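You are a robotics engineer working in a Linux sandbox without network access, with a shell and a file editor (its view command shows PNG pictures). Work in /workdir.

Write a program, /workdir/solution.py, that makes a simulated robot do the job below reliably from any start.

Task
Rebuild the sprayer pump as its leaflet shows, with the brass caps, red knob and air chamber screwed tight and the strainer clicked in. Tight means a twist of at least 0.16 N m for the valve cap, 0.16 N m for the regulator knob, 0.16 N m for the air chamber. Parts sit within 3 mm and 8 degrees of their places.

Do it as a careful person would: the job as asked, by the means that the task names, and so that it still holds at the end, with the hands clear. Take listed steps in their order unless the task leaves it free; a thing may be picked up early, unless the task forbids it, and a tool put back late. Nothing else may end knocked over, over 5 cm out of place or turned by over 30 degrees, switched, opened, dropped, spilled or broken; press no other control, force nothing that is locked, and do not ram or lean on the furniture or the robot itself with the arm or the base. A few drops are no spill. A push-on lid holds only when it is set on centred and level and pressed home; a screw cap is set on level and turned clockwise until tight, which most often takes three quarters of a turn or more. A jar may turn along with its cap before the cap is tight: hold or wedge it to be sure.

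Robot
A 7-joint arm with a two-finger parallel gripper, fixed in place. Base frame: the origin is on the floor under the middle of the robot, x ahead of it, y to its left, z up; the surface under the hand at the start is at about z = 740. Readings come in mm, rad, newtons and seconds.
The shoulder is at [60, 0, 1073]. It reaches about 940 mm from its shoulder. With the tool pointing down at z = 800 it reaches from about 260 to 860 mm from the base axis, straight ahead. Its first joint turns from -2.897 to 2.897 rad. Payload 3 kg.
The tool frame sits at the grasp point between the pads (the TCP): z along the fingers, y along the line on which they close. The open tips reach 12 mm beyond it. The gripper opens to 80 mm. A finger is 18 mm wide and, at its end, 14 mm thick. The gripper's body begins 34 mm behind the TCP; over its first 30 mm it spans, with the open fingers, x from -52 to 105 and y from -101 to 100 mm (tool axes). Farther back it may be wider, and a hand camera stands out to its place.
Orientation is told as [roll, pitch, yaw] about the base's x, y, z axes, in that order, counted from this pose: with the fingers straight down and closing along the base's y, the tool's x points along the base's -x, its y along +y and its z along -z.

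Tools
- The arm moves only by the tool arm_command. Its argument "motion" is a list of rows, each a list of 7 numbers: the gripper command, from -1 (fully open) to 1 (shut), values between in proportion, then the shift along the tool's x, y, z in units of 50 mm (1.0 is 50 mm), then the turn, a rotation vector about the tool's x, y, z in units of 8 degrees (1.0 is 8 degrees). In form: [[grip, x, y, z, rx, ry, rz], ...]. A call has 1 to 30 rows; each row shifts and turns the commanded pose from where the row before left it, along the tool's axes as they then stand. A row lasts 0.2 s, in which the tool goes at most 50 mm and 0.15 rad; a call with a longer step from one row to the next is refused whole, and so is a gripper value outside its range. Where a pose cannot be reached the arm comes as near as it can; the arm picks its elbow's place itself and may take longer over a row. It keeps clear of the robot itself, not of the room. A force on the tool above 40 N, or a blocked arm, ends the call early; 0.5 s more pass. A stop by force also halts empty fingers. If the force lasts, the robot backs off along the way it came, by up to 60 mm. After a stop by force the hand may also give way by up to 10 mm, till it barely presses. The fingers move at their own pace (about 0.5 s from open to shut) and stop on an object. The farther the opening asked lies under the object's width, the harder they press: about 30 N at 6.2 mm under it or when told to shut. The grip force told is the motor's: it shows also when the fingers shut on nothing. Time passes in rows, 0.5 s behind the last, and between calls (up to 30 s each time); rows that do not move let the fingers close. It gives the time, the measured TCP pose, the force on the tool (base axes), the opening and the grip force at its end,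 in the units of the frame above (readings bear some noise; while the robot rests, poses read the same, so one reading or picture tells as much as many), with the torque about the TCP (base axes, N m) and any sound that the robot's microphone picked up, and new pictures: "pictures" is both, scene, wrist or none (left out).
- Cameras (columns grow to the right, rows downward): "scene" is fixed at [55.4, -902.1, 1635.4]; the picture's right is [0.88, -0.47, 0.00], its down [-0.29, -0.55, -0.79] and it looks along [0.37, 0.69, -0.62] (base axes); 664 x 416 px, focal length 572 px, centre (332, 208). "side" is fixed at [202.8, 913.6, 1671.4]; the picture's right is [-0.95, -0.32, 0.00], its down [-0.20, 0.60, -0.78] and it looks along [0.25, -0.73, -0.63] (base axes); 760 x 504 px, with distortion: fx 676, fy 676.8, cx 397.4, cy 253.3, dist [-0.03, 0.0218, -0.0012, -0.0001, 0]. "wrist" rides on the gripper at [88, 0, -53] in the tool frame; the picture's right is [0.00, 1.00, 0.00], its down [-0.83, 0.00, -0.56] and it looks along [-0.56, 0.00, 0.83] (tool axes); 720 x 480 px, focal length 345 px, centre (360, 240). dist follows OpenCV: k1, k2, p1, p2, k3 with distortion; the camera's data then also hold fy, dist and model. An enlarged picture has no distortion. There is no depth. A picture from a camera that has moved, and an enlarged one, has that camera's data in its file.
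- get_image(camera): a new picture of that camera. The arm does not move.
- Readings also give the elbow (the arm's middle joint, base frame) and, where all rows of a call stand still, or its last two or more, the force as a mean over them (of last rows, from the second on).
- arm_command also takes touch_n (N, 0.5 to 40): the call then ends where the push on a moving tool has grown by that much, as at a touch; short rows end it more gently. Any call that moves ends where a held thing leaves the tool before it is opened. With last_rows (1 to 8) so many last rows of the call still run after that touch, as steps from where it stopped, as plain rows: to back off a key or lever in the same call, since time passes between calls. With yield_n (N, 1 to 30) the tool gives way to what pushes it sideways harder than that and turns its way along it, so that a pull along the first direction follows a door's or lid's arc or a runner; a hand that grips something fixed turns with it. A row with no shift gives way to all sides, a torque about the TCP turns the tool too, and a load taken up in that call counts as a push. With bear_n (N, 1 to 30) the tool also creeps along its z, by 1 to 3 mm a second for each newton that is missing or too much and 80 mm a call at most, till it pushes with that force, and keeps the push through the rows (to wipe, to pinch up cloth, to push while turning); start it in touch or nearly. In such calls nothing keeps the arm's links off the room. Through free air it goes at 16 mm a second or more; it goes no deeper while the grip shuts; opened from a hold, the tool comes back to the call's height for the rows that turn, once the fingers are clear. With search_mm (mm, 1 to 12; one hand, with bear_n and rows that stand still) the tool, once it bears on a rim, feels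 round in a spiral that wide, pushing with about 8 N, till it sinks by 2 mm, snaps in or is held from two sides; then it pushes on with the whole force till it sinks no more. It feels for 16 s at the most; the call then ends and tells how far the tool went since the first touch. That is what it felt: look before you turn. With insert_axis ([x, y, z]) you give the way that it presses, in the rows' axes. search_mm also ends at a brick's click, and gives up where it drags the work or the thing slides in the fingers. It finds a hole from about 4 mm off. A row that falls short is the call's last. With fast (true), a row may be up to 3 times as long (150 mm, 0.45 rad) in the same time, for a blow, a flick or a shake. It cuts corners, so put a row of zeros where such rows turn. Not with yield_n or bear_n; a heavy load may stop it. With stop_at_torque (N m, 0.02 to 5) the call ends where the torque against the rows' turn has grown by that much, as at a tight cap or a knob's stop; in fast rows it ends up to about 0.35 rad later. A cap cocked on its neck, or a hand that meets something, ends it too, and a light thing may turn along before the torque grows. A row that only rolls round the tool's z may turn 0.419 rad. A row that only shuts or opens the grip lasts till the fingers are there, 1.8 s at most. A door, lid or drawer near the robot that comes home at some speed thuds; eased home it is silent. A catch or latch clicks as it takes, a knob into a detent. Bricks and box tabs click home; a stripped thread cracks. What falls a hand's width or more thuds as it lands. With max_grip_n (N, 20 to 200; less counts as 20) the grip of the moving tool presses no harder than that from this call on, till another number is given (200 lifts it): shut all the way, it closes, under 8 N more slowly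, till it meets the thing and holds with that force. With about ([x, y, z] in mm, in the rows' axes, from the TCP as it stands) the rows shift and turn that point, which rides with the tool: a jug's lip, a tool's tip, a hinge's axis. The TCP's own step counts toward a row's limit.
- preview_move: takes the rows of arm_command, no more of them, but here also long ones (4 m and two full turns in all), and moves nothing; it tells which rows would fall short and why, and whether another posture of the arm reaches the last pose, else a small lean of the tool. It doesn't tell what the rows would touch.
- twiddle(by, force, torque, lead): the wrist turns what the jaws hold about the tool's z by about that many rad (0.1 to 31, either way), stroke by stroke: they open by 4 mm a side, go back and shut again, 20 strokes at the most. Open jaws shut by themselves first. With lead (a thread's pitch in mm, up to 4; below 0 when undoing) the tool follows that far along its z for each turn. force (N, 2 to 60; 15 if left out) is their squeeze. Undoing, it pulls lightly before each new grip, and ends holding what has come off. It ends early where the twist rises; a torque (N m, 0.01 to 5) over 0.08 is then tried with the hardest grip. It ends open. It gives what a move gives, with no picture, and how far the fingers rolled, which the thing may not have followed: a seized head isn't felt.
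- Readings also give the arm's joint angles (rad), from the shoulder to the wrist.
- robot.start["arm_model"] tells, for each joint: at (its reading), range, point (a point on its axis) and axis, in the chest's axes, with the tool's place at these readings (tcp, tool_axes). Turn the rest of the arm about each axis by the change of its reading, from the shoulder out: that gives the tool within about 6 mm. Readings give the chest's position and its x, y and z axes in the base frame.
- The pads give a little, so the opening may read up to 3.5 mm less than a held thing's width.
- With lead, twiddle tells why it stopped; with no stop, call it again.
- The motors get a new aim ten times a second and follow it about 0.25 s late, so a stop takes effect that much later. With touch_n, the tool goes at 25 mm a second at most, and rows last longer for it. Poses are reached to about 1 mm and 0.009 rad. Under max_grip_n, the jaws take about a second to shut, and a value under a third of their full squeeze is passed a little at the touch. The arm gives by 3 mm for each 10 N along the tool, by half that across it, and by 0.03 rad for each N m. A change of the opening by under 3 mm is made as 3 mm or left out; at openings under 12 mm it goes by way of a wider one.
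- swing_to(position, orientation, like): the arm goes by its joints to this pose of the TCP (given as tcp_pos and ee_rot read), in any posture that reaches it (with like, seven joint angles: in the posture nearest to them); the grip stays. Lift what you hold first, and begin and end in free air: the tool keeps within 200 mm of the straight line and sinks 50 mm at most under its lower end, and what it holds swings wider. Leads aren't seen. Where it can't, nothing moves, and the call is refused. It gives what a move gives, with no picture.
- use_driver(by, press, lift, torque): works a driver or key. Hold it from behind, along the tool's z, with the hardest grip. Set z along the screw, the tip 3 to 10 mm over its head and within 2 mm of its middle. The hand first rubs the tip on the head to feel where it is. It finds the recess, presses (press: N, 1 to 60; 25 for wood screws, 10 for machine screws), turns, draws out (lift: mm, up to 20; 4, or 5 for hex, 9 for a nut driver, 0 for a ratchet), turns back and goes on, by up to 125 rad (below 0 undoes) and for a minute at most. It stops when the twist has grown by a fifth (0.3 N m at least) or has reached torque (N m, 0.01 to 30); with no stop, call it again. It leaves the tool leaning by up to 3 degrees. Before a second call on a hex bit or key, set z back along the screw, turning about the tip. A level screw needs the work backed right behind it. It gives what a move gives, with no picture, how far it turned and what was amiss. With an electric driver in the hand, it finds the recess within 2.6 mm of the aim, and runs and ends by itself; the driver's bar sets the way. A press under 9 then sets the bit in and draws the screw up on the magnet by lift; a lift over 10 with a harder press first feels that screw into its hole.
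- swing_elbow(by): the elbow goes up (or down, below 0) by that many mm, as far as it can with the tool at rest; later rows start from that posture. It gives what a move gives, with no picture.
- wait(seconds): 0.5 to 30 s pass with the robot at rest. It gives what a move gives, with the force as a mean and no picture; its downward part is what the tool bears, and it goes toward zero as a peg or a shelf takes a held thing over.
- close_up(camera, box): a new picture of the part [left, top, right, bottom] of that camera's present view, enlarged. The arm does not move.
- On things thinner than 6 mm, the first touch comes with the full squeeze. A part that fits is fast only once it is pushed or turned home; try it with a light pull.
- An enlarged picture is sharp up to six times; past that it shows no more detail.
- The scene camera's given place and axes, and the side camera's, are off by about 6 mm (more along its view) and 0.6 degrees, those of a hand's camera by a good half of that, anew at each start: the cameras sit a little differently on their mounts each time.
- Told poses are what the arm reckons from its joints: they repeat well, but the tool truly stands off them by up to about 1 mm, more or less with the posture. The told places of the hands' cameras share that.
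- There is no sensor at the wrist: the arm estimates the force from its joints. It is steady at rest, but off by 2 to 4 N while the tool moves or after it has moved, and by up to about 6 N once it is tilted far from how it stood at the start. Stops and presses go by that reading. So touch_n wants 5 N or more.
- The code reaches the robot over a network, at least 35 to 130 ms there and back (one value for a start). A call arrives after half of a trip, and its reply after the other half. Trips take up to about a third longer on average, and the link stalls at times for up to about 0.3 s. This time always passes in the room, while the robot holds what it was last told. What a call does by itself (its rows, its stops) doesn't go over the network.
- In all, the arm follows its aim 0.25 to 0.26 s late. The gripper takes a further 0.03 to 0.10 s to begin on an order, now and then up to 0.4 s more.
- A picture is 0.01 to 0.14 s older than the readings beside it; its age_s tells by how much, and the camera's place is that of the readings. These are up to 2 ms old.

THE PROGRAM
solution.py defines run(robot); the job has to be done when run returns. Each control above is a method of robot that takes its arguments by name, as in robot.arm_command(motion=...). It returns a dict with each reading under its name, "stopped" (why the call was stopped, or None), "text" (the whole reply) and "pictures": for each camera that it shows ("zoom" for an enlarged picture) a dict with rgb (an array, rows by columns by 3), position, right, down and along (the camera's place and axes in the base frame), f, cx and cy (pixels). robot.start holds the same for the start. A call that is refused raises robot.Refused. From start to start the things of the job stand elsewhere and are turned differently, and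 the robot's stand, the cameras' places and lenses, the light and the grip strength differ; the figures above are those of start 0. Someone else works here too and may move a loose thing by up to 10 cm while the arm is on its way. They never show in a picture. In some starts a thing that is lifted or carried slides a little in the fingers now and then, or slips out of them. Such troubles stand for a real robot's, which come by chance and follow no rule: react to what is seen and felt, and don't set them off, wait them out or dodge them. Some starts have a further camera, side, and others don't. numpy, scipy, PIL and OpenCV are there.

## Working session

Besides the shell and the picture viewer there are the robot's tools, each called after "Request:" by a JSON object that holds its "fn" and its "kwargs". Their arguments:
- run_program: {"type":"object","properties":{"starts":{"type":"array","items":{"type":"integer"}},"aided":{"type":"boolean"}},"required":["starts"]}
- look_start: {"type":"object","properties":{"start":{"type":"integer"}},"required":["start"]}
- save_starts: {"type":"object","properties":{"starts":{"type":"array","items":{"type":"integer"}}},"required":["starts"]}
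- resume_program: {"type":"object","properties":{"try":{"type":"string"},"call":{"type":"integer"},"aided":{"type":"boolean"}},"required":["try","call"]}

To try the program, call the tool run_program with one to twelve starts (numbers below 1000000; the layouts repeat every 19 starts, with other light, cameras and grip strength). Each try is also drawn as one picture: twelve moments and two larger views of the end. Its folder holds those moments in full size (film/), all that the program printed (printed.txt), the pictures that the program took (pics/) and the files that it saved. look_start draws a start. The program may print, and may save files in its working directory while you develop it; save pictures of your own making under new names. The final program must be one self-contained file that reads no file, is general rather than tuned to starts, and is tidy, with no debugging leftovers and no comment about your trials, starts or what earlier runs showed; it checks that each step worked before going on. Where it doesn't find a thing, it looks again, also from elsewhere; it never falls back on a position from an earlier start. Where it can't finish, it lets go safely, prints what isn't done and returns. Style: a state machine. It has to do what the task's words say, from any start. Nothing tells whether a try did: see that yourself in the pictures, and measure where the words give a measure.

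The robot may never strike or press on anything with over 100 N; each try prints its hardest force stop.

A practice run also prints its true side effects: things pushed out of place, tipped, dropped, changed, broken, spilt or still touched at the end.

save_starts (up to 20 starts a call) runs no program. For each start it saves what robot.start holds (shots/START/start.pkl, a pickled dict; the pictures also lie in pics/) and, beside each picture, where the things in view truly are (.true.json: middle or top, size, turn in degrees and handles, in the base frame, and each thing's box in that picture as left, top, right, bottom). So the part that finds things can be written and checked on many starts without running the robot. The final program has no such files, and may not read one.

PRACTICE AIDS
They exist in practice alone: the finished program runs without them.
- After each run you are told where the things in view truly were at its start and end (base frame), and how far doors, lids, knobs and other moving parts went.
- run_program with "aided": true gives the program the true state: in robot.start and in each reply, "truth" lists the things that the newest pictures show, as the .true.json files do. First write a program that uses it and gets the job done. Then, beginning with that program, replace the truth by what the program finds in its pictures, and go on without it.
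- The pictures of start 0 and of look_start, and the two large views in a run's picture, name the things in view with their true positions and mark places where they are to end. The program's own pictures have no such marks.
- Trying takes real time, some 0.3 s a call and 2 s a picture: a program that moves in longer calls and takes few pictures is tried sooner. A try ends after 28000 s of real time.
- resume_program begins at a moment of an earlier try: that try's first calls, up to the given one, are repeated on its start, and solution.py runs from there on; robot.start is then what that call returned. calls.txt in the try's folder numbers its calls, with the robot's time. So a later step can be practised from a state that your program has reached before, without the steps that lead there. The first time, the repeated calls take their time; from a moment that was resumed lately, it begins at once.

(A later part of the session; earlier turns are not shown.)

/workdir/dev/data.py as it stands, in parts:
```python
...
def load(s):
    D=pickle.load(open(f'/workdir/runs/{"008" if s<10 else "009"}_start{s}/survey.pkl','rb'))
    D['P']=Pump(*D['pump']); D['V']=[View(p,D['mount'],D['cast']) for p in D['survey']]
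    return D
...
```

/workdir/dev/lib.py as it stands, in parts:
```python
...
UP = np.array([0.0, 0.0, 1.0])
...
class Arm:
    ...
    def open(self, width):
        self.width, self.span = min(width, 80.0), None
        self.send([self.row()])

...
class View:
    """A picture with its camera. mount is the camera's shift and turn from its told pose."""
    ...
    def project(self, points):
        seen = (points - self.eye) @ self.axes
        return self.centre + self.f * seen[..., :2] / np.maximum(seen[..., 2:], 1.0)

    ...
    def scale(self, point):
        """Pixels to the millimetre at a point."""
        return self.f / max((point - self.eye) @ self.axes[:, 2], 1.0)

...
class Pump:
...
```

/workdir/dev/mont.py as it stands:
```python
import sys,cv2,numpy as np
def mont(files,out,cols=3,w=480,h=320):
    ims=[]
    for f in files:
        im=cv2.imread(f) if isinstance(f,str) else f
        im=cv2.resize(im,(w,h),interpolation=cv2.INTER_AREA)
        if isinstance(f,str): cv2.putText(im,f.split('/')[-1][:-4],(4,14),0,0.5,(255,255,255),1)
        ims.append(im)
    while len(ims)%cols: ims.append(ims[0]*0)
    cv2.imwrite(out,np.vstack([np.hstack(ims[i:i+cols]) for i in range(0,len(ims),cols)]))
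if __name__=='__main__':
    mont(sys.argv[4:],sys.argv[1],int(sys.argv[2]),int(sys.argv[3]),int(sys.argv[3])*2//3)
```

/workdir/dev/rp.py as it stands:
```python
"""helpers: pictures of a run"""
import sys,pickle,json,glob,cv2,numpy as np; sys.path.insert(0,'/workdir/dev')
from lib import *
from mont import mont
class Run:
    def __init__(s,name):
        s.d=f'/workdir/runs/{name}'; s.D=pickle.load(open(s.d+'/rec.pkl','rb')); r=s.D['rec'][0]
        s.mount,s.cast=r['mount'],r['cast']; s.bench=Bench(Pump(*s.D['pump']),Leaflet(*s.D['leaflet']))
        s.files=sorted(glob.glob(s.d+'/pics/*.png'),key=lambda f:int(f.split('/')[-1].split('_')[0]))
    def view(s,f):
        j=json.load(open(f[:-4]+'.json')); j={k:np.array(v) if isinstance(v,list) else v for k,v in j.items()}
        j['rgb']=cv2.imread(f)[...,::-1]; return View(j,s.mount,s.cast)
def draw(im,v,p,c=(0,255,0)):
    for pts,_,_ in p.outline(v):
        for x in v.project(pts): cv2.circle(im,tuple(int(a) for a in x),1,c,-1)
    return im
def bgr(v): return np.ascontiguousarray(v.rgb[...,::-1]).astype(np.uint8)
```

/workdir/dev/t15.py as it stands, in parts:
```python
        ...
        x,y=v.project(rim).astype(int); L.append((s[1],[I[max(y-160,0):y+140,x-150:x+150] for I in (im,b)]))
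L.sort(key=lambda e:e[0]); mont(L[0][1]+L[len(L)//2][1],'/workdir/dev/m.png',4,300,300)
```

Request:
{"fn": "run_program", "kwargs": {"starts": [19,20,21,26,27,28,29,30], "aided": true}}

```text
start 19: the program ran to its end; ended at 1573 s after 818 calls; force stops 1, the hardest at 40 N; side effects: none; picture: runs/028_start19/film.png
truly, at the start (base frame, mm): valve seat middle [767.0, -125.0, 744.0], turned 46.0 degrees; valve ball middle [550.0, 207.0, 748.0], turned 165.0 degrees; valve seat middle [826.0, 132.0, 744.0], turned 154.0 degrees; valve ball middle [587.0, 209.0, 748.0], turned -107.0 degrees; valve seat middle [747.0, -66.0, 744.0], turned 153.0 degrees; valve ball middle [572.0, 274.0, 748.0], turned -109.0 degrees; valve seat middle [775.0, 20.0, 744.0], turned -170.0 degrees; valve ball middle [541.0, 237.0, 748.0], turned -92.0 degrees; valve cage middle [421.0, 131.0, 751.0], turned 94.0 degrees; valve cage middle [700.0, 39.0, 751.0], turned 45.0 degrees; valve cage middle [410.0, -8.0, 751.0], turned -4.0 degrees; regulator plunger middle [779.0, 258.0, 754.0], turned -142.0 degrees; regulator spring middle [777.0, 125.0, 751.0], turned 44.0 degrees; sealing ring middle [680.0, -285.0, 757.0], turned -90.0 degrees; valve cap middle [491.0, -37.0, 751.0], turned -106.0 degrees; valve cap middle [774.0, -218.0, 751.0], turned -17.0 degrees
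truly, at the end (base frame, mm): valve seat middle [630.0, -110.0, 766.0], turned 34.0 degrees; valve ball middle [697.0, -38.0, 776.0], turned 159.0 degrees; valve seat middle [697.0, -38.0, 766.0], turned 150.0 degrees; valve ball middle [630.0, -46.0, 776.0], turned -152.0 degrees; valve seat middle [630.0, -174.0, 766.0], turned 148.0 degrees; valve ball middle [630.0, -110.0, 776.0], turned -65.0 degrees; valve seat middle [630.0, -46.0, 766.0], turned -179.0 degrees; valve ball middle [630.0, -174.0, 776.0], turned -151.0 degrees; valve cage middle [631.0, -110.0, 782.0], turned 93.0 degrees; valve cage middle [630.0, -46.0, 782.0], turned 37.0 degrees; valve cage middle [630.0, -174.0, 782.0], turned -10.0 degrees; regulator plunger middle [699.0, -38.0, 798.0], turned -125.0 degrees; regulator spring middle [699.0, -38.0, 805.0], turned 54.0 degrees; sealing ring middle [698.0, -110.0, 777.0], turned -85.0 degrees; valve cap middle [630.0, -110.0, 786.0], turned -80.0 degrees; valve cap middle [630.0, -46.0, 786.0], turned -14.0 degrees
insert: the part has slipped out of the fingers
the air chamber seems to have been moved

start 20: the program ran to its end; ended at 1735 s after 860 calls; force stops 0; side effects: none; picture: runs/028_start20/film.png
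truly, at the start (base frame, mm): valve seat middle [771.0, -71.0, 744.0], turned -114.0 degrees; valve ball middle [563.0, -47.0, 748.0], turned -172.0 degrees; valve seat middle [419.0, 44.0, 744.0], turned 174.0 degrees; valve ball middle [589.0, 7.0, 748.0], turned -68.0 degrees; valve seat middle [530.0, 81.0, 744.0], turned -44.0 degrees; valve ball middle [751.0, 95.0, 748.0], turned -59.0 degrees; valve seat middle [542.0, 6.0, 744.0], turned -37.0 degrees; valve ball middle [790.0, 38.0, 748.0], turned -165.0 degrees; valve cage middle [855.0, 155.0, 751.0], turned -94.0 degrees; valve cage middle [474.0, 114.0, 751.0], turned 44.0 degrees; valve cage middle [680.0, 287.0, 751.0], turned 35.0 degrees; regulator plunger middle [572.0, 182.0, 754.0], turned -167.0 degrees; regulator spring middle [505.0, 237.0, 751.0], turned 53.0 degrees; sealing ring middle [680.0, -285.0, 757.0], turned -90.0 degrees; valve cap middle [509.0, -466.0, 751.0], turned 65.0 degrees; valve cap middle [543.0, -124.0, 751.0], turned -45.0 degrees
truly, at the end (base frame, mm): valve seat middle [698.0, -38.0, 766.0], turned -123.0 degrees; valve ball middle [630.0, -46.0, 776.0], turned -8.0 degrees; valve seat middle [630.0, -46.0, 766.0], turned 166.0 degrees; valve ball middle [630.0, -110.0, 776.0], turned -20.0 degrees; valve seat middle [630.0, -110.0, 766.0], turned -50.0 degrees; valve ball middle [630.0, -174.0, 776.0], turned -125.0 degrees; valve seat middle [630.0, -174.0, 766.0], turned -42.0 degrees; valve ball middle [698.0, -38.0, 776.0], turned -78.0 degrees; valve cage middle [631.0, -174.0, 782.0], turned 88.0 degrees; valve cage middle [630.0, -46.0, 782.0], turned 44.0 degrees; valve cage middle [630.0, -111.0, 782.0], turned 30.0 degrees; regulator plunger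 middle [698.0, -37.0, 798.0], turned -173.0 degrees; regulator spring middle [698.0, -36.0, 805.0], turned 50.0 degrees; sealing ring middle [699.0, -109.0, 777.0], turned -84.0 degrees; valve cap middle [630.0, -174.0, 786.0], turned 66.0 degrees; valve cap middle [630.0, -46.0, 786.0], turned -45.0 degrees
the valve ball seems to have been moved
put_down: the part has slipped out of the fingers
the valve cage is not where it was
insert: the part has slipped out of the fingers
the strainer is not at its port

start 21: the program ran to its end; ended at 1585 s after 817 calls; force stops 1, the hardest at 40 N; side effects: none; picture: runs/028_start21/film.png
truly, at the start (base frame, mm): valve seat middle [721.0, 135.0, 744.0], turned 44.0 degrees; valve ball middle [674.0, 290.0, 748.0], turned -156.0 degrees; valve seat middle [446.0, 274.0, 744.0], turned 29.0 degrees; valve ball middle [596.0, 79.0, 748.0], turned -104.0 degrees; valve seat middle [784.0, -187.0, 744.0], turned 1.0 degrees; valve ball middle [789.0, 137.0, 748.0], turned -64.0 degrees; valve seat middle [781.0, 14.0, 744.0], turned -69.0 degrees; valve ball middle [510.0, -112.0, 748.0], turned -174.0 degrees; valve cage middle [794.0, 84.0, 751.0], turned -11.0 degrees; valve cage middle [523.0, 37.0, 751.0], turned -146.0 degrees; valve cage middle [750.0, 218.0, 751.0], turned -66.0 degrees; regulator plunger middle [469.0, -38.0, 754.0], turned -124.0 degrees; regulator spring middle [729.0, 342.0, 751.0], turned -114.0 degrees; sealing ring middle [680.0, -235.0, 757.0], turned -90.0 degrees; valve cap middle [539.0, -29.0, 751.0], turned -73.0 degrees; valve cap middle [578.0, -242.0, 751.0], turned 147.0 degrees
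truly, at the end (base frame, mm): valve seat middle [630.0, 4.0, 766.0], turned 28.0 degrees; valve ball middle [630.0, 4.0, 776.0], turned 142.0 degrees; valve seat middle [630.0, -124.0, 766.0], turned 22.0 degrees; valve ball middle [698.0, 12.0, 776.0], turned -95.0 degrees; valve seat middle [630.0, -60.0, 766.0], turned -6.0 degrees; valve ball middle [630.0, -124.0, 776.0], turned -111.0 degrees; valve seat middle [698.0, 12.0, 766.0], turned -65.0 degrees; valve ball middle [630.0, -60.0, 776.0], turned 132.0 degrees; valve cage middle [630.0, -124.0, 782.0], turned -21.0 degrees; valve cage middle [630.0, -60.0, 782.0], turned -147.0 degrees; valve cage middle [630.0, 4.0, 782.0], turned -72.0 degrees; regulator plunger middle [697.0, 11.0, 798.0], turned -118.0 degrees; regulator spring middle [697.0, 10.0, 805.0], turned -119.0 degrees; sealing ring middle [698.0, -61.0, 777.0], turned -85.0 degrees; valve cap middle [630.0, 4.0, 786.0], turned -69.0 degrees; valve cap middle [630.0, -60.0, 786.0], turned 138.0 degrees
the valve seat seems to have been moved
the valve seat is not where it was
insert: the valve cage does not go in

start 26: the program ran to its end; ended at 1716 s after 922 calls; force stops 0; side effects: none; picture: runs/028_start26/film.png
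truly, at the start (base frame, mm): valve seat middle [550.0, 258.0, 744.0], turned 143.0 degrees; valve ball middle [450.0, 373.0, 748.0], turned -177.0 degrees; valve seat middle [527.0, 318.0, 744.0], turned -115.0 degrees; valve ball middle [392.0, 791.0, 748.0], turned 3.0 degrees; valve seat middle [318.0, 543.0, 744.0], turned 101.0 degrees; valve ball middle [736.0, 445.0, 748.0], turned 49.0 degrees; valve seat middle [414.0, 706.0, 744.0], turned -43.0 degrees; valve ball middle [406.0, 754.0, 748.0], turned 26.0 degrees; valve cage middle [631.0, 529.0, 751.0], turned 25.0 degrees; valve cage middle [685.0, 484.0, 751.0], turned -69.0 degrees; valve cage middle [369.0, 405.0, 751.0], turned -179.0 degrees; regulator plunger middle [464.0, 438.0, 754.0], turned -118.0 degrees; regulator spring middle [472.0, 691.0, 751.0], turned 179.0 degrees; sealing ring middle [718.0, 315.0, 757.0], turned -45.0 degrees; valve cap middle [592.0, 152.0, 751.0], turned -139.0 degrees; valve cap middle [907.0, 220.0, 751.0], turned 135.0 degrees
truly, at the end (base frame, mm): valve seat middle [603.0, 358.0, 766.0], turned 135.0 degrees; valve ball middle [513.0, 449.0, 776.0], turned 157.0 degrees; valve seat middle [559.0, 403.0, 766.0], turned -94.0 degrees; valve ball middle [556.0, 502.0, 776.0], turned -5.0 degrees; valve seat middle [513.0, 449.0, 766.0], turned 103.0 degrees; valve ball middle [559.0, 403.0, 776.0], turned 128.0 degrees; valve seat middle [555.0, 502.0, 766.0], turned -63.0 degrees; valve ball middle [603.0, 358.0, 776.0], turned -14.0 degrees; valve cage middle [558.0, 403.0, 782.0], turned 21.0 degrees; valve cage middle [604.0, 358.0, 782.0], turned -73.0 degrees; valve cage middle [514.0, 449.0, 782.0], turned 173.0 degrees; regulator plunger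 middle [557.0, 502.0, 798.0], turned -128.0 degrees; regulator spring middle [557.0, 503.0, 805.0], turned 51.0 degrees; sealing ring middle [607.0, 451.0, 777.0], turned -41.0 degrees; valve cap middle [513.0, 448.0, 786.0], turned -141.0 degrees; valve cap middle [604.0, 358.0, 786.0], turned 167.0 degrees
the valve seat seems to have been moved
the valve seat is not where it was
the valve ball seems to have been moved
the valve ball seems to have been moved
put_down: the part has slipped out of the fingers

start 27: the program ran to its end; ended at 1563 s after 772 calls; force stops 0; side effects: none; picture: runs/028_start27/film.png
truly, at the start (base frame, mm): valve seat middle [575.0, 302.0, 744.0], turned 104.0 degrees; valve ball middle [511.0, -45.0, 748.0], turned 85.0 degrees; valve seat middle [696.0, 333.0, 744.0], turned -82.0 degrees; valve ball middle [539.0, 23.0, 748.0], turned 8.0 degrees; valve seat middle [543.0, 85.0, 744.0], turned 33.0 degrees; valve ball middle [712.0, 227.0, 748.0], turned 95.0 degrees; valve seat middle [505.0, 314.0, 744.0], turned -68.0 degrees; valve ball middle [538.0, 130.0, 748.0], turned 11.0 degrees; valve cage middle [590.0, 181.0, 751.0], turned -85.0 degrees; valve cage middle [401.0, 241.0, 751.0], turned 20.0 degrees; valve cage middle [738.0, 150.0, 751.0], turned 20.0 degrees; regulator plunger middle [505.0, 215.0, 754.0], turned -74.0 degrees; regulator spring middle [874.0, 210.0, 751.0], turned -172.0 degrees; sealing ring middle [680.0, -235.0, 757.0], turned -90.0 degrees; valve cap middle [776.0, 81.0, 751.0], turned 49.0 degrees; valve cap middle [606.0, -289.0, 751.0], turned -112.0 degrees
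truly, at the end (base frame, mm): valve seat middle [630.0, 4.0, 766.0], turned 100.0 degrees; valve ball middle [630.0, -60.0, 776.0], turned 82.0 degrees; valve seat middle [630.0, -60.0, 766.0], turned -80.0 degrees; valve ball middle [630.0, 4.0, 776.0], turned -63.0 degrees; valve seat middle [698.0, 12.0, 766.0], turned 36.0 degrees; valve ball middle [630.0, -124.0, 776.0], turned 92.0 degrees; valve seat middle [630.0, -124.0, 766.0], turned -75.0 degrees; valve ball middle [698.0, 12.0, 776.0], turned -88.0 degrees; valve cage middle [631.0, -60.0, 782.0], turned -89.0 degrees; valve cage middle [630.0, -124.0, 782.0], turned 12.0 degrees; valve cage middle [630.0, 4.0, 782.0], turned 18.0 degrees; regulator plunger middle [698.0, 13.0, 798.0], turned -82.0 degrees; regulator spring middle [698.0, 13.0, 805.0], turned -176.0 degrees; sealing ring middle [699.0, -60.0, 777.0], turned -86.0 degrees; valve cap middle [630.0, 4.0, 786.0], turned 45.0 degrees; valve cap middle [630.0, -124.0, 786.0], turned -104.0 degrees
the valve ball seems to have been moved

start 28: the program ran to its end; ended at 1093 s after 610 calls; force stops 0; side effects: none; picture: runs/028_start28/film.png
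truly, at the start (base frame, mm): valve seat middle [517.0, 47.0, 744.0], turned 36.0 degrees; valve ball middle [600.0, 219.0, 748.0], turned -32.0 degrees; valve seat middle [777.0, 178.0, 744.0], turned -72.0 degrees; valve ball middle [688.0, 200.0, 748.0], turned 124.0 degrees; valve seat middle [700.0, 185.0, 744.0], turned 165.0 degrees; valve ball middle [562.0, -101.0, 748.0], turned 1.0 degrees; valve seat middle [482.0, -120.0, 744.0], turned -73.0 degrees; valve ball middle [764.0, -12.0, 748.0], turned -3.0 degrees; valve cage middle [637.0, 281.0, 751.0], turned -172.0 degrees; valve cage middle [566.0, 50.0, 751.0], turned 14.0 degrees; valve cage middle [736.0, 113.0, 751.0], turned -85.0 degrees; regulator plunger middle [563.0, -34.0, 754.0], turned -175.0 degrees; regulator spring middle [711.0, 240.0, 751.0], turned -6.0 degrees; sealing ring middle [680.0, -285.0, 757.0], turned -90.0 degrees; valve cap middle [767.0, -191.0, 751.0], turned 101.0 degrees; valve cap middle [583.0, -276.0, 751.0], turned 117.0 degrees
truly, at the end (base frame, mm): valve seat middle [630.0, -174.0, 766.0], turned 36.0 degrees; valve seat middle [630.0, -46.0, 766.0], turned -72.0 degrees; valve ball middle [630.0, -46.0, 776.0], turned 123.0 degrees; valve seat middle [698.0, -38.0, 766.0], turned 165.0 degrees; valve ball middle [630.0, -110.0, 776.0], turned 20.0 degrees; valve seat middle [630.0, -110.0, 766.0], turned -67.0 degrees; valve ball middle [698.0, -38.0, 776.0], turned 121.0 degrees; valve cage middle [630.0, -110.0, 782.0], turned 7.0 degrees; valve cage middle [631.0, -46.0, 782.0], turned -89.0 degrees; regulator plunger middle [541.0, -79.0, 754.0], turned -174.0 degrees; regulator spring middle [711.0, 240.0, 751.0], turned -6.0 degrees; sealing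 ring middle [680.0, -285.0, 757.0], turned -90.0 degrees; valve cap middle [630.0, -46.0, 786.0], turned 102.0 degrees; valve cap middle [630.0, -110.0, 786.0], turned 134.0 degrees; valve cap middle [630.0, -174.0, 786.0], turned 97.0 degrees; regulator knob middle [756.0, -92.0, 760.0], turned 120.0 degrees
the valve ball seems to have been moved
the valve ball seems to have been moved
insert: the regulator plunger does not go in
examine: there is no free way
examine: there is no free way
examine: there is no free way
examine: there is no free way
examine: there is no free way
examine: there is no free way
examine: there is no free way
examine: there is no free way
examine: there is no free way
examine: there is no free way

start 29: the program ran to its end; ended at 1609 s after 824 calls; force stops 0; side effects: none; picture: runs/028_start29/film.png
truly, at the start (base frame, mm): valve seat middle [576.0, -104.0, 744.0], turned 134.0 degrees; valve ball middle [602.0, 264.0, 748.0], turned 155.0 degrees; valve seat middle [775.0, 399.0, 744.0], turned 8.0 degrees; valve ball middle [725.0, 399.0, 748.0], turned 130.0 degrees; valve seat middle [746.0, 29.0, 744.0], turned 107.0 degrees; valve ball middle [447.0, 100.0, 748.0], turned 162.0 degrees; valve seat middle [419.0, 221.0, 744.0], turned -169.0 degrees; valve ball middle [496.0, 229.0, 748.0], turned 174.0 degrees; valve cage middle [542.0, 361.0, 751.0], turned -151.0 degrees; valve cage middle [528.0, 167.0, 751.0], turned -71.0 degrees; valve cage middle [432.0, 296.0, 751.0], turned -74.0 degrees; regulator plunger middle [731.0, 315.0, 754.0], turned -87.0 degrees; regulator spring middle [489.0, 102.0, 751.0], turned 85.0 degrees; sealing ring middle [680.0, -135.0, 757.0], turned -90.0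 degrees; valve cap middle [565.0, 54.0, 751.0], turned 172.0 degrees; valve cap middle [494.0, -70.0, 751.0], turned 98.0 degrees
truly, at the end (base frame, mm): valve seat middle [630.0, 40.0, 766.0], turned 130.0 degrees; valve ball middle [630.0, -24.0, 776.0], turned 153.0 degrees; valve seat middle [630.0, -24.0, 766.0], turned 119.0 degrees; valve ball middle [630.0, 40.0, 776.0], turned 163.0 degrees; valve seat middle [630.0, 104.0, 766.0], turned -172.0 degrees; valve ball middle [630.0, 104.0, 776.0], turned 134.0 degrees; valve cage middle [630.0, -24.0, 782.0], turned -151.0 degrees; valve cage middle [630.0, 104.0, 782.0], turned -70.0 degrees; valve cage middle [630.0, 40.0, 782.0], turned -79.0 degrees; regulator plunger middle [699.0, 112.0, 798.0], turned -91.0 degrees; regulator spring middle [699.0, 112.0, 805.0], turned 83.0 degrees; sealing ring middle [698.0, 40.0, 777.0], turned -84.0 degrees; valve cap middle [630.0, 104.0, 786.0], turned 175.0 degrees; valve cap middle [630.0, 40.0, 786.0], turned 133.0 degrees; valve cap middle [630.0, -24.0, 786.0], turned -9.0 degrees; regulator knob middle [698.0, 112.0, 802.0], turned -17.0 degrees
the valve seat is not home
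the valve seat is not home
the valve ball seems to have been moved

start 30: the program ran to its end; ended at 727 s after 499 calls; force stops 0; side effects: none; picture: runs/028_start30/film.png
truly, at the start (base frame, mm): valve seat middle [903.0, 147.0, 744.0], turned -120.0 degrees; valve ball middle [506.0, -162.0, 748.0], turned -151.0 degrees; valve seat middle [766.0, -244.0, 744.0], turned -132.0 degrees; valve ball middle [725.0, -84.0, 748.0], turned -117.0 degrees; valve seat middle [722.0, 182.0, 744.0], turned 30.0 degrees; valve ball middle [461.0, -73.0, 748.0], turned 160.0 degrees; valve seat middle [779.0, 87.0, 744.0], turned -112.0 degrees; valve ball middle [674.0, -48.0, 748.0], turned -90.0 degrees; valve cage middle [734.0, -4.0, 751.0], turned -24.0 degrees; valve cage middle [496.0, 128.0, 751.0], turned -52.0 degrees; valve cage middle [467.0, -121.0, 751.0], turned -31.0 degrees; regulator plunger middle [585.0, 160.0, 754.0], turned -144.0 degrees; regulator spring middle [709.0, 110.0, 751.0], turned 35.0 degrees; sealing ring middle [680.0, -385.0, 757.0], turned -90.0 degrees; valve cap middle [582.0, -482.0, 751.0], turned -118.0 degrees; valve cap middle [749.0, -493.0, 751.0], turned -143.0 degrees
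truly, at the end (base frame, mm): valve seat middle [698.0, -138.0, 766.0], turned -101.0 degrees; valve ball middle [630.0, -146.0, 776.0], turned -175.0 degrees; valve seat middle [630.0, -146.0, 766.0], turned -117.0 degrees; valve ball middle [630.0, -273.0, 776.0], turned -123.0 degrees; valve seat middle [630.0, -273.0, 766.0], turned 33.0 degrees; valve ball middle [630.0, -210.0, 776.0], turned -162.0 degrees; valve seat middle [630.0, -210.0, 766.0], turned -115.0 degrees; valve ball middle [698.0, -138.0, 776.0], turned -84.0 degrees; valve cage middle [734.0, -4.0, 751.0], turned -24.0 degrees; valve cage middle [496.0, 128.0, 751.0], turned -52.0 degrees; valve cage middle [467.0, -121.0, 751.0], turned -31.0 degrees; regulator plunger middle [585.0, 160.0, 754.0], turned -144.0 degrees; regulator spring middle [709.0, 110.0, 751.0], turned 35.0 degrees; sealing ring middle [680.0, -385.0, 757.0], turned -90.0 degrees; valve cap middle [582.0, -482.0, 751.0], turned -118.0 degrees; valve cap middle [749.0, -493.0, 751.0], turned -143.0 degrees
the valve ball seems to have been moved
the valve ball seems to have been moved
the valve ball seems to have been moved
the valve ball is not at its port
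choose: no valve ball is in sight
choose: no valve ball is in sight
choose: no valve ball is in sight
choose: no valve ball is in sight
```

```bash
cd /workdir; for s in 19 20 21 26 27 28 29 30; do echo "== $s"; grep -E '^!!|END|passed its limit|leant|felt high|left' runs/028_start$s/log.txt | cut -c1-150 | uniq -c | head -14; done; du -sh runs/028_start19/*
```

```text
== 19
      1   #79 arm_command stopped in row 6: the force on the tool passed its limit at 40 N (the readings are from after the stop); the c {}
      1   #484 arm_command stopped in row 2: the held thing left the tool; the commanded pose is now the measured one {}
      1 !! 484 insert: the part has slipped out of the fingers
      1 1306s #681 strainer felt high -0.3 off [ 0.3 -0.3] z813.3 o12.4 F[-1.0,-0.0,5.0]
      1 !! 741 the air chamber seems to have been moved
      1 END 0
== 20
      1 !! 225 the valve ball seems to have been moved
      1   #374 arm_command stopped in row 2: the held thing left the tool; the commanded pose is now the measured one {}
      1 !! 374 put_down: the part has slipped out of the fingers
      1 !! 409 the valve cage is not where it was
      1   #687 arm_command stopped in row 9: the held thing left the tool; the commanded pose is now the measured one {}
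      1 !! 687 insert: the part has slipped out of the fingers
      1 !! 697 the strainer is not at its port
      1 END 0
== 21
      1 !! 71 the valve seat seems to have been moved
      1 !! 75 the valve seat is not where it was
      1   #159 arm_command stopped in row 5: the force on the tool passed its limit at 40 N (the readings are from after the stop); the c {}
      1 468s #327 cage felt high 8.5 off [3.3 0.4] z807.4 o21.0 F[-2.0,0.0,2.0]
      1 !! 327 insert: the valve cage does not go in
      1 542s #366 cage felt high 0.9 off [-1.7 -0.7] z800.0 o21.3 F[4.0,-3.0,3.0]
      1 1359s #711 strainer felt high -0.5 off [-0.4 -0.9] z812.5 o12.9 F[0.0,2.0,2.0]
      1 END 0
== 26
      1 !! 96 the valve seat seems to have been moved
      1 !! 100 the valve seat is not where it was
      1 !! 296 the valve ball seems to have been moved
      1 !! 352 the valve ball seems to have been moved
      1   #691 arm_command stopped in row 6: the held thing left the tool; the commanded pose is now the measured one {}
      1 !! 691 put_down: the part has slipped out of the fingers
      1 END 0
== 27
      1 !! 220 the valve ball seems to have been moved
      1 END 0
== 28
      1 !! 156 the valve ball seems to have been moved
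      1 !! 221 the valve ball seems to have been moved
      1 994s #533 plunger felt high 11.6 off [8.  0.6] z820.6 o10.8 F[3.0,-0.0,3.0]
      1 !! 533 insert: the regulator plunger does not go in
      1 !! 581 examine: there is no free way
      1 !! 584 examine: there is no free way
      1 !! 587 examine: there is no free way
      1 !! 590 examine: there is no free way
      1 !! 593 examine: there is no free way
      1 !! 596 examine: there is no free way
      1 !! 599 examine: there is no free way
      1 !! 602 examine: there is no free way
      1 !! 605 examine: there is no free way
      1 !! 608 examine: there is no free way
== 29
      1 !! 125 the valve seat is not home
      1 !! 136 the valve seat is not home
      1 !! 291 the valve ball seems to have been moved
      1 1344s #693 strainer felt high 0.1 off [-1.1 -0.1] z812.8 o12.1 F[2.0,-2.0,4.0]
      1 END 0
== 30
      1 !! 210 the valve ball seems to have been moved
      1 !! 274 the valve ball seems to have been moved
      1 !! 302 the valve ball seems to have been moved
      1 !! 333 the valve ball is not at its port
      1 !! 374 choose: no valve ball is in sight
      1 !! 415 choose: no valve ball is in sight
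      1 !! 456 choose: no valve ball is in sight
      1 !! 497 choose: no valve ball is in sight
      1 END 13
20K	runs/028_start19/calls.txt
3.6M	runs/028_start19/film
1.8M	runs/028_start19/film.png
12K	runs/028_start19/log.txt
45M	runs/028_start19/pics
4.0K	runs/028_start19/printed.txt
85M	runs/028_start19/rec.pkl
104K	runs/028_start19/solution.py
112K	runs/028_start19/trace.txt
```

```bash
cd /workdir && grep -E 'ball' runs/028_start30/log.txt | cut -c1-170 | tail -32; echo; sed -n '/plunger/,$p' runs/028_start28/log.txt | cut -c1-220 | head -30
```

```text
275s #182 ball pre FIT at[505.0,-161.0,747.0] m0.80 y0.1 p0.0 fit[2.3,-1.0] 0.73 sh1.00 co0.86 truth[1.1,-0.9,0.7]
287s #193 ball over o14.3 fit[0.0,0.0] 0.00 sh0.00 co0.73 truth([-0.7,0.3,-0.7],0)
292s #197 ball in high 0.5 z798.8 o14.3 F[-0.0,-1.0,4.0]
298s #203 ball check [1. 1.] 0.41 truth([0.6,0.2,0.4],75)
307s #210 ball pre FIT at[460.0,-72.0,747.0] m0.73 y-0.4 p0.0 fit[2.3,-1.7] 0.61 sh1.00 co0.87 truth[0.8,-0.8,0.7]
!! 210 the valve ball seems to have been moved
314s #217 ball pre FIT at[460.0,-72.0,747.0] m0.76 y-0.4 p0.0 fit[2.5,-1.8] 0.61 sh1.00 co0.84 truth[1.0,-0.8,0.7]
323s #224 ball over o14.3 fit[0.0,0.0] 0.00 sh0.00 co0.83 truth([-1.0,0.6,-1.1],1)
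332s #232 ball in high 0.5 z798.8 o14.3 F[0.0,-0.0,4.0]
338s #238 ball check [0.92 1.  ] 0.32 truth([0.8,0.2,0.4],93)
348s #245 ball pre FIT at[724.0,-83.0,747.0] m0.72 y1.1 p0.0 fit[0.0,0.0] 0.00 sh0.00 co0.26 truth[1.2,-0.7,0.7]
358s #253 ball over o14.3 fit[0.0,0.0] 0.00 sh0.00 co0.62 truth([-0.0,-0.5,-0.9],0)
367s #261 ball in high 0.4 z798.7 o14.3 F[1.0,-1.0,4.0]
373s #267 ball check [1. 1.] 0.42 truth([0.9,1.2,0.4],46)
383s #274 ball pre SHIFT at[673.0,-47.0,747.0] m0.74 y-0.3 p-0.1 fit[2.9,-0.9] 0.85 sh0.67 co0.70 truth[1.3,-0.8,0.7]
!! 274 the valve ball seems to have been moved
392s #281 ball pre SHIFT at[673.0,-47.0,747.0] m0.74 y-0.3 p-0.1 fit[2.3,-1.0] 0.88 sh0.69 co0.73 truth[0.7,-0.8,0.7]
404s #292 ball down o14.3 fit[-0.8,-0.9] 0.56 sh0.99 co0.68 truth([-1.4,0.3,-0.2],1)
416s #302 ball pre FIT at[578.0,-64.0,747.0] m0.80 y-0.1 p0.0 fit[3.0,-1.1] 0.73 sh1.00 co0.72 truth[0.7,-1.2,0.7]
!! 302 the valve ball seems to have been moved
424s #309 ball pre FIT at[577.0,-64.0,747.0] m0.71 y-0.1 p0.0 fit[3.8,-0.6] 0.70 sh1.00 co0.67 truth[1.6,-0.7,0.7]
432s #317 ball over o14.7 fit[-0.0,-0.0] 0.10 sh0.71 co0.92 truth([-1.0,-0.0,-0.7],0)
441s #325 ball in high 0.3 z806.6 o14.7 F[-1.0,-2.0,4.0]
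448s #331 ball check [0.46 1.  ] 0.08 truth([0.6,0.4,0.4],115)
451s #333 ball check [0.58 1.  ] 0.11 truth([0.6,0.4,0.4],115)
!! 333 the valve ball is not at its port
!! 374 choose: no valve ball is in sight
!! 415 choose: no valve ball is in sight
!! 456 choose: no valve ball is in sight
!! 497 choose: no valve ball is in sight

968s #520 plunger pre FIT at[563.0,-33.0,754.0] m0.93 y0.1 p0.0 fit[0.3,-0.3] 0.94 sh1.00 co0.99 truth[0.4,-0.8,0.4]
977s #527 plunger over o10.8 fit[0.0,0.0] 0.00 sh0.41 co0.67 truth([6.3,-0.6,8.1],35)
982s #530 plunger in high 19.7 z828.7 o10.8 F[4.0,-1.0,3.0]
  #531 arm_command stopped in row 3: it sank and bears again,or is held from two sides; the commanded pose is now the measured o {'the tool went since the first touch': [5.6,0.5,-6.5]}
994s #533 plunger felt high 11.6 off [8.  0.6] z820.6 o10.8 F[3.0,-0.0,3.0]
!! 533 insert: the regulator plunger does not go in
1000s #538 plunger down o10.8 fit[-0.0,-0.0] 0.08 sh0.69 co0.56 truth([8.4,-0.1,1.7],66)
1008s #545 plunger exam axis[1.0,0.1,-0.2] m0.78 truth([0.2,-0.9,0.7],105)
1013s #548 plunger pre SHIFT at[557.0,-67.0,748.0] m0.78 y0.0 p0.0 fit[0.3,0.1] 0.88 sh1.00 co0.95 truth[0.2,-0.9,0.7]
1028s #556 plunger down o21.6 fit[0.5,0.9] 0.95 sh0.48 co0.95 truth([0.2,2.0,-0.5],104)
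1039s #563 plunger exam axis[-1.0,-0.1,-0.2] m0.71 truth([0.4,-0.2,0.7],105)
1044s #566 plunger pre STAND at[553.0,-92.0,748.0] m0.71 y0.3 p-0.4 fit[1.5,0.2] 0.89 sh0.91 co0.93 truth[0.4,-0.2,0.7]
1062s #578 plunger down o20.9 fit[0.1,-0.0] 0.84 sh0.93 co0.98 truth([1.4,-0.5,0.7],36)
!! 581 examine: there is no free way
!! 584 examine: there is no free way
!! 587 examine: there is no free way
!! 590 examine: there is no free way
!! 593 examine: there is no free way
!! 596 examine: there is no free way
!! 599 examine: there is no free way
!! 602 examine: there is no free way
!! 605 examine: there is no free way
!! 608 examine: there is no free way
END 6
```

```bash
cd /workdir && sed -n '76,82p' runs/028_start19/calls.txt; grep -E '^(7[6-9]|8[0-2]) ' runs/028_start19/trace.txt | cut -c1-170; grep -B3 -A3 '#79 ' runs/028_start19/log.txt | cut -c1-170; echo; grep -E '^(15[6-9]|16[0-2]) ' runs/028_start21/trace.txt | cut -c1-170;  grep -B3 -A3 '#159 ' runs/028_start21/log.txt | cut -c1-170; echo; grep -E '^(57[5-9]|58[0-5]) ' runs/028_start28/trace.txt | cut -c1-220
```

```text
76 124.7 s arm_command
77 125.7 s arm_command
78 126.6 s arm_command
79 128.5 s arm_command
80 129.5 s arm_command
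81 130.2 s arm_command
82 131.2 s arm_command
76 124.7 arm_command [] [629.3,-110.5,804.9] [0.005,-0.003,-0.107] o20.5 g27.2 F[1.0,0.3,0.0] T[-0.09,0.04,-0.16] j[0.39,0.62,-0.56,2.07,0.59,0.6,-0.48]
77 125.7 arm_command [] [629.9,-109.7,806.0] [0.005,-0.003,-0.107] o20.5 g26.5 F[0.8,0.1,-0.2] T[-0.32,0.12,-0.05] j[0.39,0.62,-0.56,2.07,0.59,0.61,-0.48]
78 126.6 arm_command [] [630.3,-110.0,805.4] [0.005,-0.003,-0.107] o20.5 g26.0 F[1.0,-0.4,-0.1] T[-0.25,0.02,-0.05] j[0.39,0.63,-0.56,2.06,0.59,0.61,-0.48]
79 128.5 arm_command ['touch_n'] [630.3,-110.1,799.6] [0.005,-0.003,-0.107] o20.5 g26.7 F[-0.3,0.2,0.6] T[-0.12,-0.05,-0.12] j[0.38,0.64,-0.55,2.06,0.6,0.6,-0.48]
80 129.5 arm_command [] [630.4,-110.1,799.5] [0.003,-0.003,-0.107] o20.5 g26.8 F[-1.8,0.6,5.0] T[-0.17,0.03,-0.15] j[0.38,0.64,-0.55,2.06,0.6,0.6,-0.48]
81 130.2 arm_command [] [630.3,-110.1,799.6] [0.005,-0.003,-0.107] o20.5 g26.2 F[-0.3,0.1,0.2] T[-0.11,-0.05,-0.12] j[0.38,0.64,-0.55,2.06,0.6,0.6,-0.48]
82 131.2 arm_command [] [630.3,-110.1,799.5] [0.005,-0.003,-0.107] o35.3 g0.0 F[-0.1,0.0,0.3] T[-0.12,-0.01,-0.15] j[0.38,0.64,-0.55,2.06,0.6,0.6,-0.48]
112s #63 seat pre FIT at[767.0,-125.0,745.0] m0.95 y0.1 p0.0 fit[-0.1,0.3] 1.00 sh0.98 co1.00 truth[0.2,-0.3,-1.1]
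120s #71 seat over o20.5 fit[0.3,0.8] 1.00 sh0.92 co0.90 truth([-0.1,-0.0,1.4],0)
120s #72 seat shift [1.3 0.3] 1.00 z816.3 o20.5 F[-1.0,0.0,0.0]
  #79 arm_command stopped in row 6: the force on the tool passed its limit at 40 N (the readings are from after the stop); the c {}
130s #80 seat in high -0.1 z799.5 o20.5 F[-2.0,1.0,5.0]
136s #86 seat check [1. 1.] 0.58 truth([-0.1,-0.1,-1.3],0)
156s #94 seat pre FIT at[747.0,-67.0,745.0] m0.96 y0.1 p0.0 fit[-0.1,0.2] 1.00 sh0.79 co1.00 truth[0.2,0.5,-1.1]

156 226.8 arm_command [] [698.8,10.9,812.2] [0.002,0.002,0.283] o21.0 g19.0 F[0.5,0.5,0.1] T[-0.01,0.13,-0.08] j[0.36,0.68,-0.36,1.85,0.36,0.68,-0.49]
157 227.8 arm_command [] [698.3,12.1,812.5] [0.002,0.002,0.283] o21.0 g18.4 F[0.9,0.3,0.3] T[0.04,0.18,-0.13] j[0.36,0.68,-0.36,1.85,0.36,0.68,-0.49]
158 228.7 arm_command [] [698.8,12.2,812.3] [0.002,0.002,0.283] o21.0 g18.1 F[-0.2,0.8,0.2] T[-0.07,0.05,-0.05] j[0.36,0.68,-0.36,1.85,0.36,0.68,-0.49]
159 230.5 arm_command ['touch_n'] [698.2,12.1,807.7] [0.002,0.002,0.283] o21.0 g18.3 F[1.3,-0.6,0.1] T[0.02,0.1,0.05] j[0.36,0.69,-0.36,1.85,0.37,0.67,-0.5]
160 231.4 arm_command [] [698.3,12.1,807.7] [0.0,0.0,0.283] o21.0 g18.7 F[1.2,-0.7,2.6] T[0.0,0.09,0.04] j[0.36,0.69,-0.36,1.85,0.37,0.67,-0.49]
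161 232.2 arm_command [] [698.1,12.1,807.7] [0.002,0.002,0.283] o21.0 g18.3 F[1.0,-0.8,0.9] T[0.02,0.11,0.05] j[0.36,0.69,-0.36,1.85,0.36,0.67,-0.49]
162 233.2 arm_command [] [698.1,12.1,807.6] [0.002,0.002,0.283] o35.0 g0.0 F[1.3,-0.7,0.1] T[0.03,0.12,0.05] j[0.36,0.69,-0.36,1.85,0.36,0.67,-0.49]
214s #143 seat pre FIT at[781.0,14.0,744.0] m0.95 y0.3 p0.0 fit[-0.4,0.1] 1.00 sh1.00 co1.00 truth[-0.2,0.5,-0.4]
222s #151 seat over o21.0 fit[-0.1,-0.1] 0.97 sh0.96 co1.00 truth([0.7,0.2,0.4],0)
222s #152 seat shift [-0.2  0.4] 1.00 z822.9 o21.0 F[1.0,1.0,-1.0]
  #159 arm_command stopped in row 5: the force on the tool passed its limit at 40 N (the readings are from after the stop); the c {}
231s #160 seat in high 0.8 z807.7 o21.0 F[1.0,-1.0,3.0]
238s #166 seat check [1. 1.] 0.35 truth([-0.5,0.1,-0.6],0)
258s #174 ball pre FIT at[674.0,290.0,748.0] m0.78 y0.1 p0.0 fit[2.1,0.7] 0.75 sh1.00 co0.88 truth[0.1,-0.5,0.1]

575 1053.6 arm_command [] [558.2,-91.1,804.6] [0.0,-0.398,0.094] o20.9 g22.4 F[0.7,-0.6,-1.6] T[0.03,-0.19,-0.13] j[-0.58,0.44,0.36,2.56,0.05,-0.21,-0.42]
576 1060.2 arm_command [] [546.9,-82.8,803.4] [0.002,0.86,2.349] o20.9 g22.0 F[0.8,-0.9,-0.7] T[-0.06,-0.07,-0.15] j[0.14,0.38,-0.21,2.43,-2.15,0.58,-0.31]
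577 1061.8 arm_command [] [547.1,-82.6,764.8] [0.004,0.859,2.349] o20.9 g22.2 F[1.5,-1.1,-0.8] T[-0.09,-0.01,-0.08] j[0.13,0.5,-0.18,2.38,-2.21,0.61,-0.22]
579 1064.0 arm_command ['touch_n'] [547.3,-82.5,755.0] [0.004,0.859,2.349] o20.9 g21.9 F[2.3,-1.2,0.2] T[0.06,0.18,-0.23] j[0.12,0.53,-0.18,2.37,-2.22,0.62,-0.2]
580 1064.9 arm_command [] [547.2,-82.5,755.1] [0.004,0.859,2.349] o35.9 g0.1 F[2.3,-1.2,0.6] T[0.05,0.18,-0.24] j[0.12,0.53,-0.18,2.37,-2.22,0.62,-0.2]
581 1066.3 arm_command [] [546.6,-82.1,793.5] [0.004,0.859,2.349] o35.9 g0.1 F[0.6,-1.0,0.1] T[0.05,0.02,-0.13] j[0.13,0.41,-0.2,2.42,-2.17,0.59,-0.29]
582 1067.8 arm_command [] [546.8,-82.1,793.4] [0.004,0.859,2.349] o41.8 g0.0 F[0.7,-0.9,0.0] T[0.03,0.02,-0.14] j[0.13,0.41,-0.2,2.42,-2.17,0.59,-0.29]
583 1069.6 arm_command [] [546.0,-82.4,868.6] [0.004,0.859,2.349] o41.8 g0.0 F[0.7,-1.8,-1.3] T[-0.01,-0.06,-0.1] j[0.14,0.18,-0.24,2.5,-2.02,0.53,-0.53]
584 1070.4 swing_to ['position','like','orientation'] [546.6,-82.3,869.7] [0.004,0.86,2.349] o41.8 g0.1 F[1.3,-1.0,-0.2] T[-0.06,-0.1,-0.2] j[0.14,0.18,-0.24,2.5,-2.02,0.53,-0.53]
585 1071.6 arm_command [] [546.5,-82.4,869.7] [0.004,0.859,2.349] o47.7 g0.0 F[1.1,-0.9,-0.2] T[-0.06,-0.1,-0.21] j[0.14,0.18,-0.24,2.5,-2.02,0.53,-0.53]
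```

```bash
cd /workdir/dev && cat > t22.py <<'E'
from rp import *
ims=[]
for name in sys.argv[2:]:
    D=pickle.load(open(f'/workdir/runs/{name}/rec.pkl','rb')); P=Pump(*D['pump'])
    for r in D['rec']:
        if r['what']=='check' and r['kind'].endswith(sys.argv[1]):
            v=View(r['pic'],r['mount'],r['cast']); im=bgr(v); c=v.project(r['centre']+UP*15).astype(int); h=int(22*v.scale(r['centre']))
            im=cv2.getRectSubPix(im,(2*h,2*h),tuple(map(float,c))); im=cv2.resize(im,(220,220)); cv2.putText(im,f"{name[-2:]} {r['n']}",(2,14),0,0.5,(255,255,255),1); ims.append(im)
mont(ims,'/workdir/dev/m.png',7,200,200)
E
timeout 300 python3 t22.py ball 028_start30 028_start29 028_start28 028_start27 028_start26 028_start21 028_start20
```

```text
(no output)
```

View /workdir/dev/m.png

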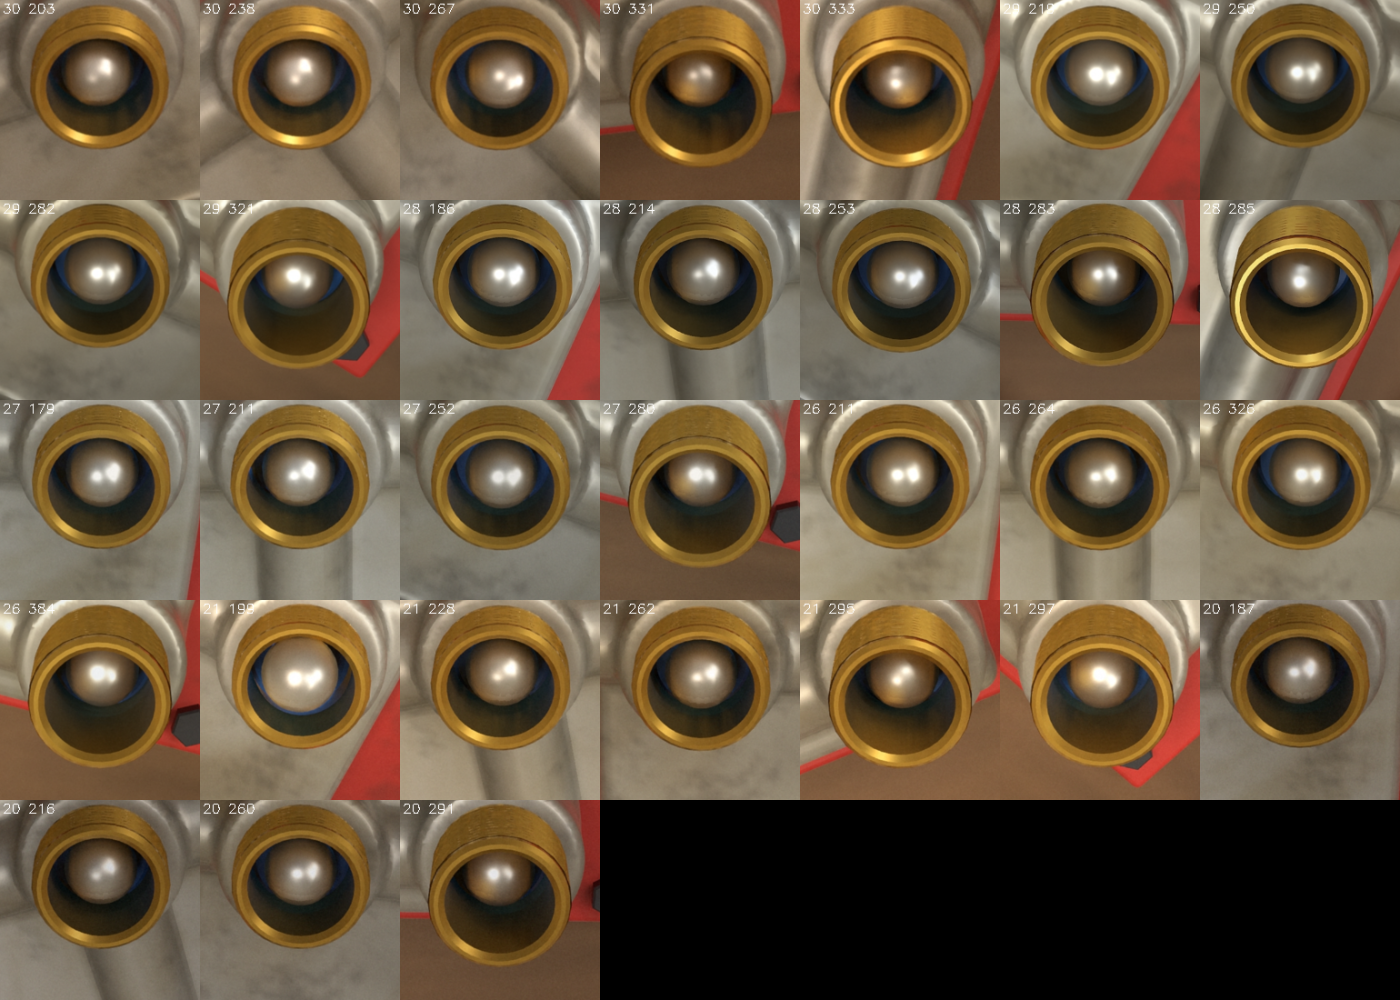

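```bash
cd /workdir && grep -E 'check' runs/028_start21/log.txt | cut -c1-150 | head -10; grep -E 'check|poked' runs/028_start29/log.txt | cut -c1-150 | head -12; cd dev; timeout 300 python3 t22.py seat 028_start30 028_start29 028_start28 028_start21 028_start20
```

```text
98s #61 seat check [1.   0.46] 0.72 truth([-0.5,-0.0,6.4],54)
102s #63 seat check [1.   0.93] 0.77 truth([-0.5,-0.0,6.4],54)
160s #105 seat check [1. 1.] 0.58 truth([-0.4,-0.0,-0.6],0)
194s #135 seat check [1. 1.] 0.57 truth([-0.3,-0.0,-0.6],0)
238s #166 seat check [1. 1.] 0.35 truth([-0.5,0.1,-0.6],0)
286s #199 ball check [1. 1.] 0.67 truth([-3.5,-2.0,9.8],62)
319s #228 ball check [1. 1.] 0.43 truth([-0.4,-0.0,-0.2],108)
370s #262 ball check [1. 1.] 0.42 truth([-0.3,-0.0,-0.2],34)
407s #295 ball check [0.67 1.  ] 0.12 truth([-0.5,0.1,-0.2],176)
411s #297 ball check [1. 1.] 0.25 truth([-0.5,0.1,-0.2],176)
86s #58 seat check [1. 1.] 0.58 truth([0.8,0.2,-1.0],0)
119s #88 seat check [1. 1.] 0.56 truth([0.4,0.2,-1.0],0)
169s #123 seat check [0.5 0. ] 0.49 truth([0.1,0.2,19.0],21)
173s #125 seat check [0.67 0.  ] 0.63 truth([0.1,0.2,19.0],21)
181s #129 seat poked z805.8 o0.0 F[-1.0,2.0,6.0]
187s #134 seat check [0.48 0.  ] 0.50 truth([0.1,0.2,19.0],20)
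190s #136 seat check [0.67 0.  ] 0.62 truth([0.1,0.2,19.0],20)
200s #140 seat poked z799.1 o0.0 F[-1.0,0.0,2.0]
207s #145 seat check [1. 1.] 0.57 truth([0.1,0.2,-1.0],0)
274s #191 seat check [1. 1.] 0.29 truth([0.8,-0.2,-1.0],0)
307s #219 ball check [1. 1.] 0.54 truth([0.8,0.2,-0.6],79)
343s #250 ball check [1. 1.] 0.50 truth([0.4,0.2,-0.6],9)
```

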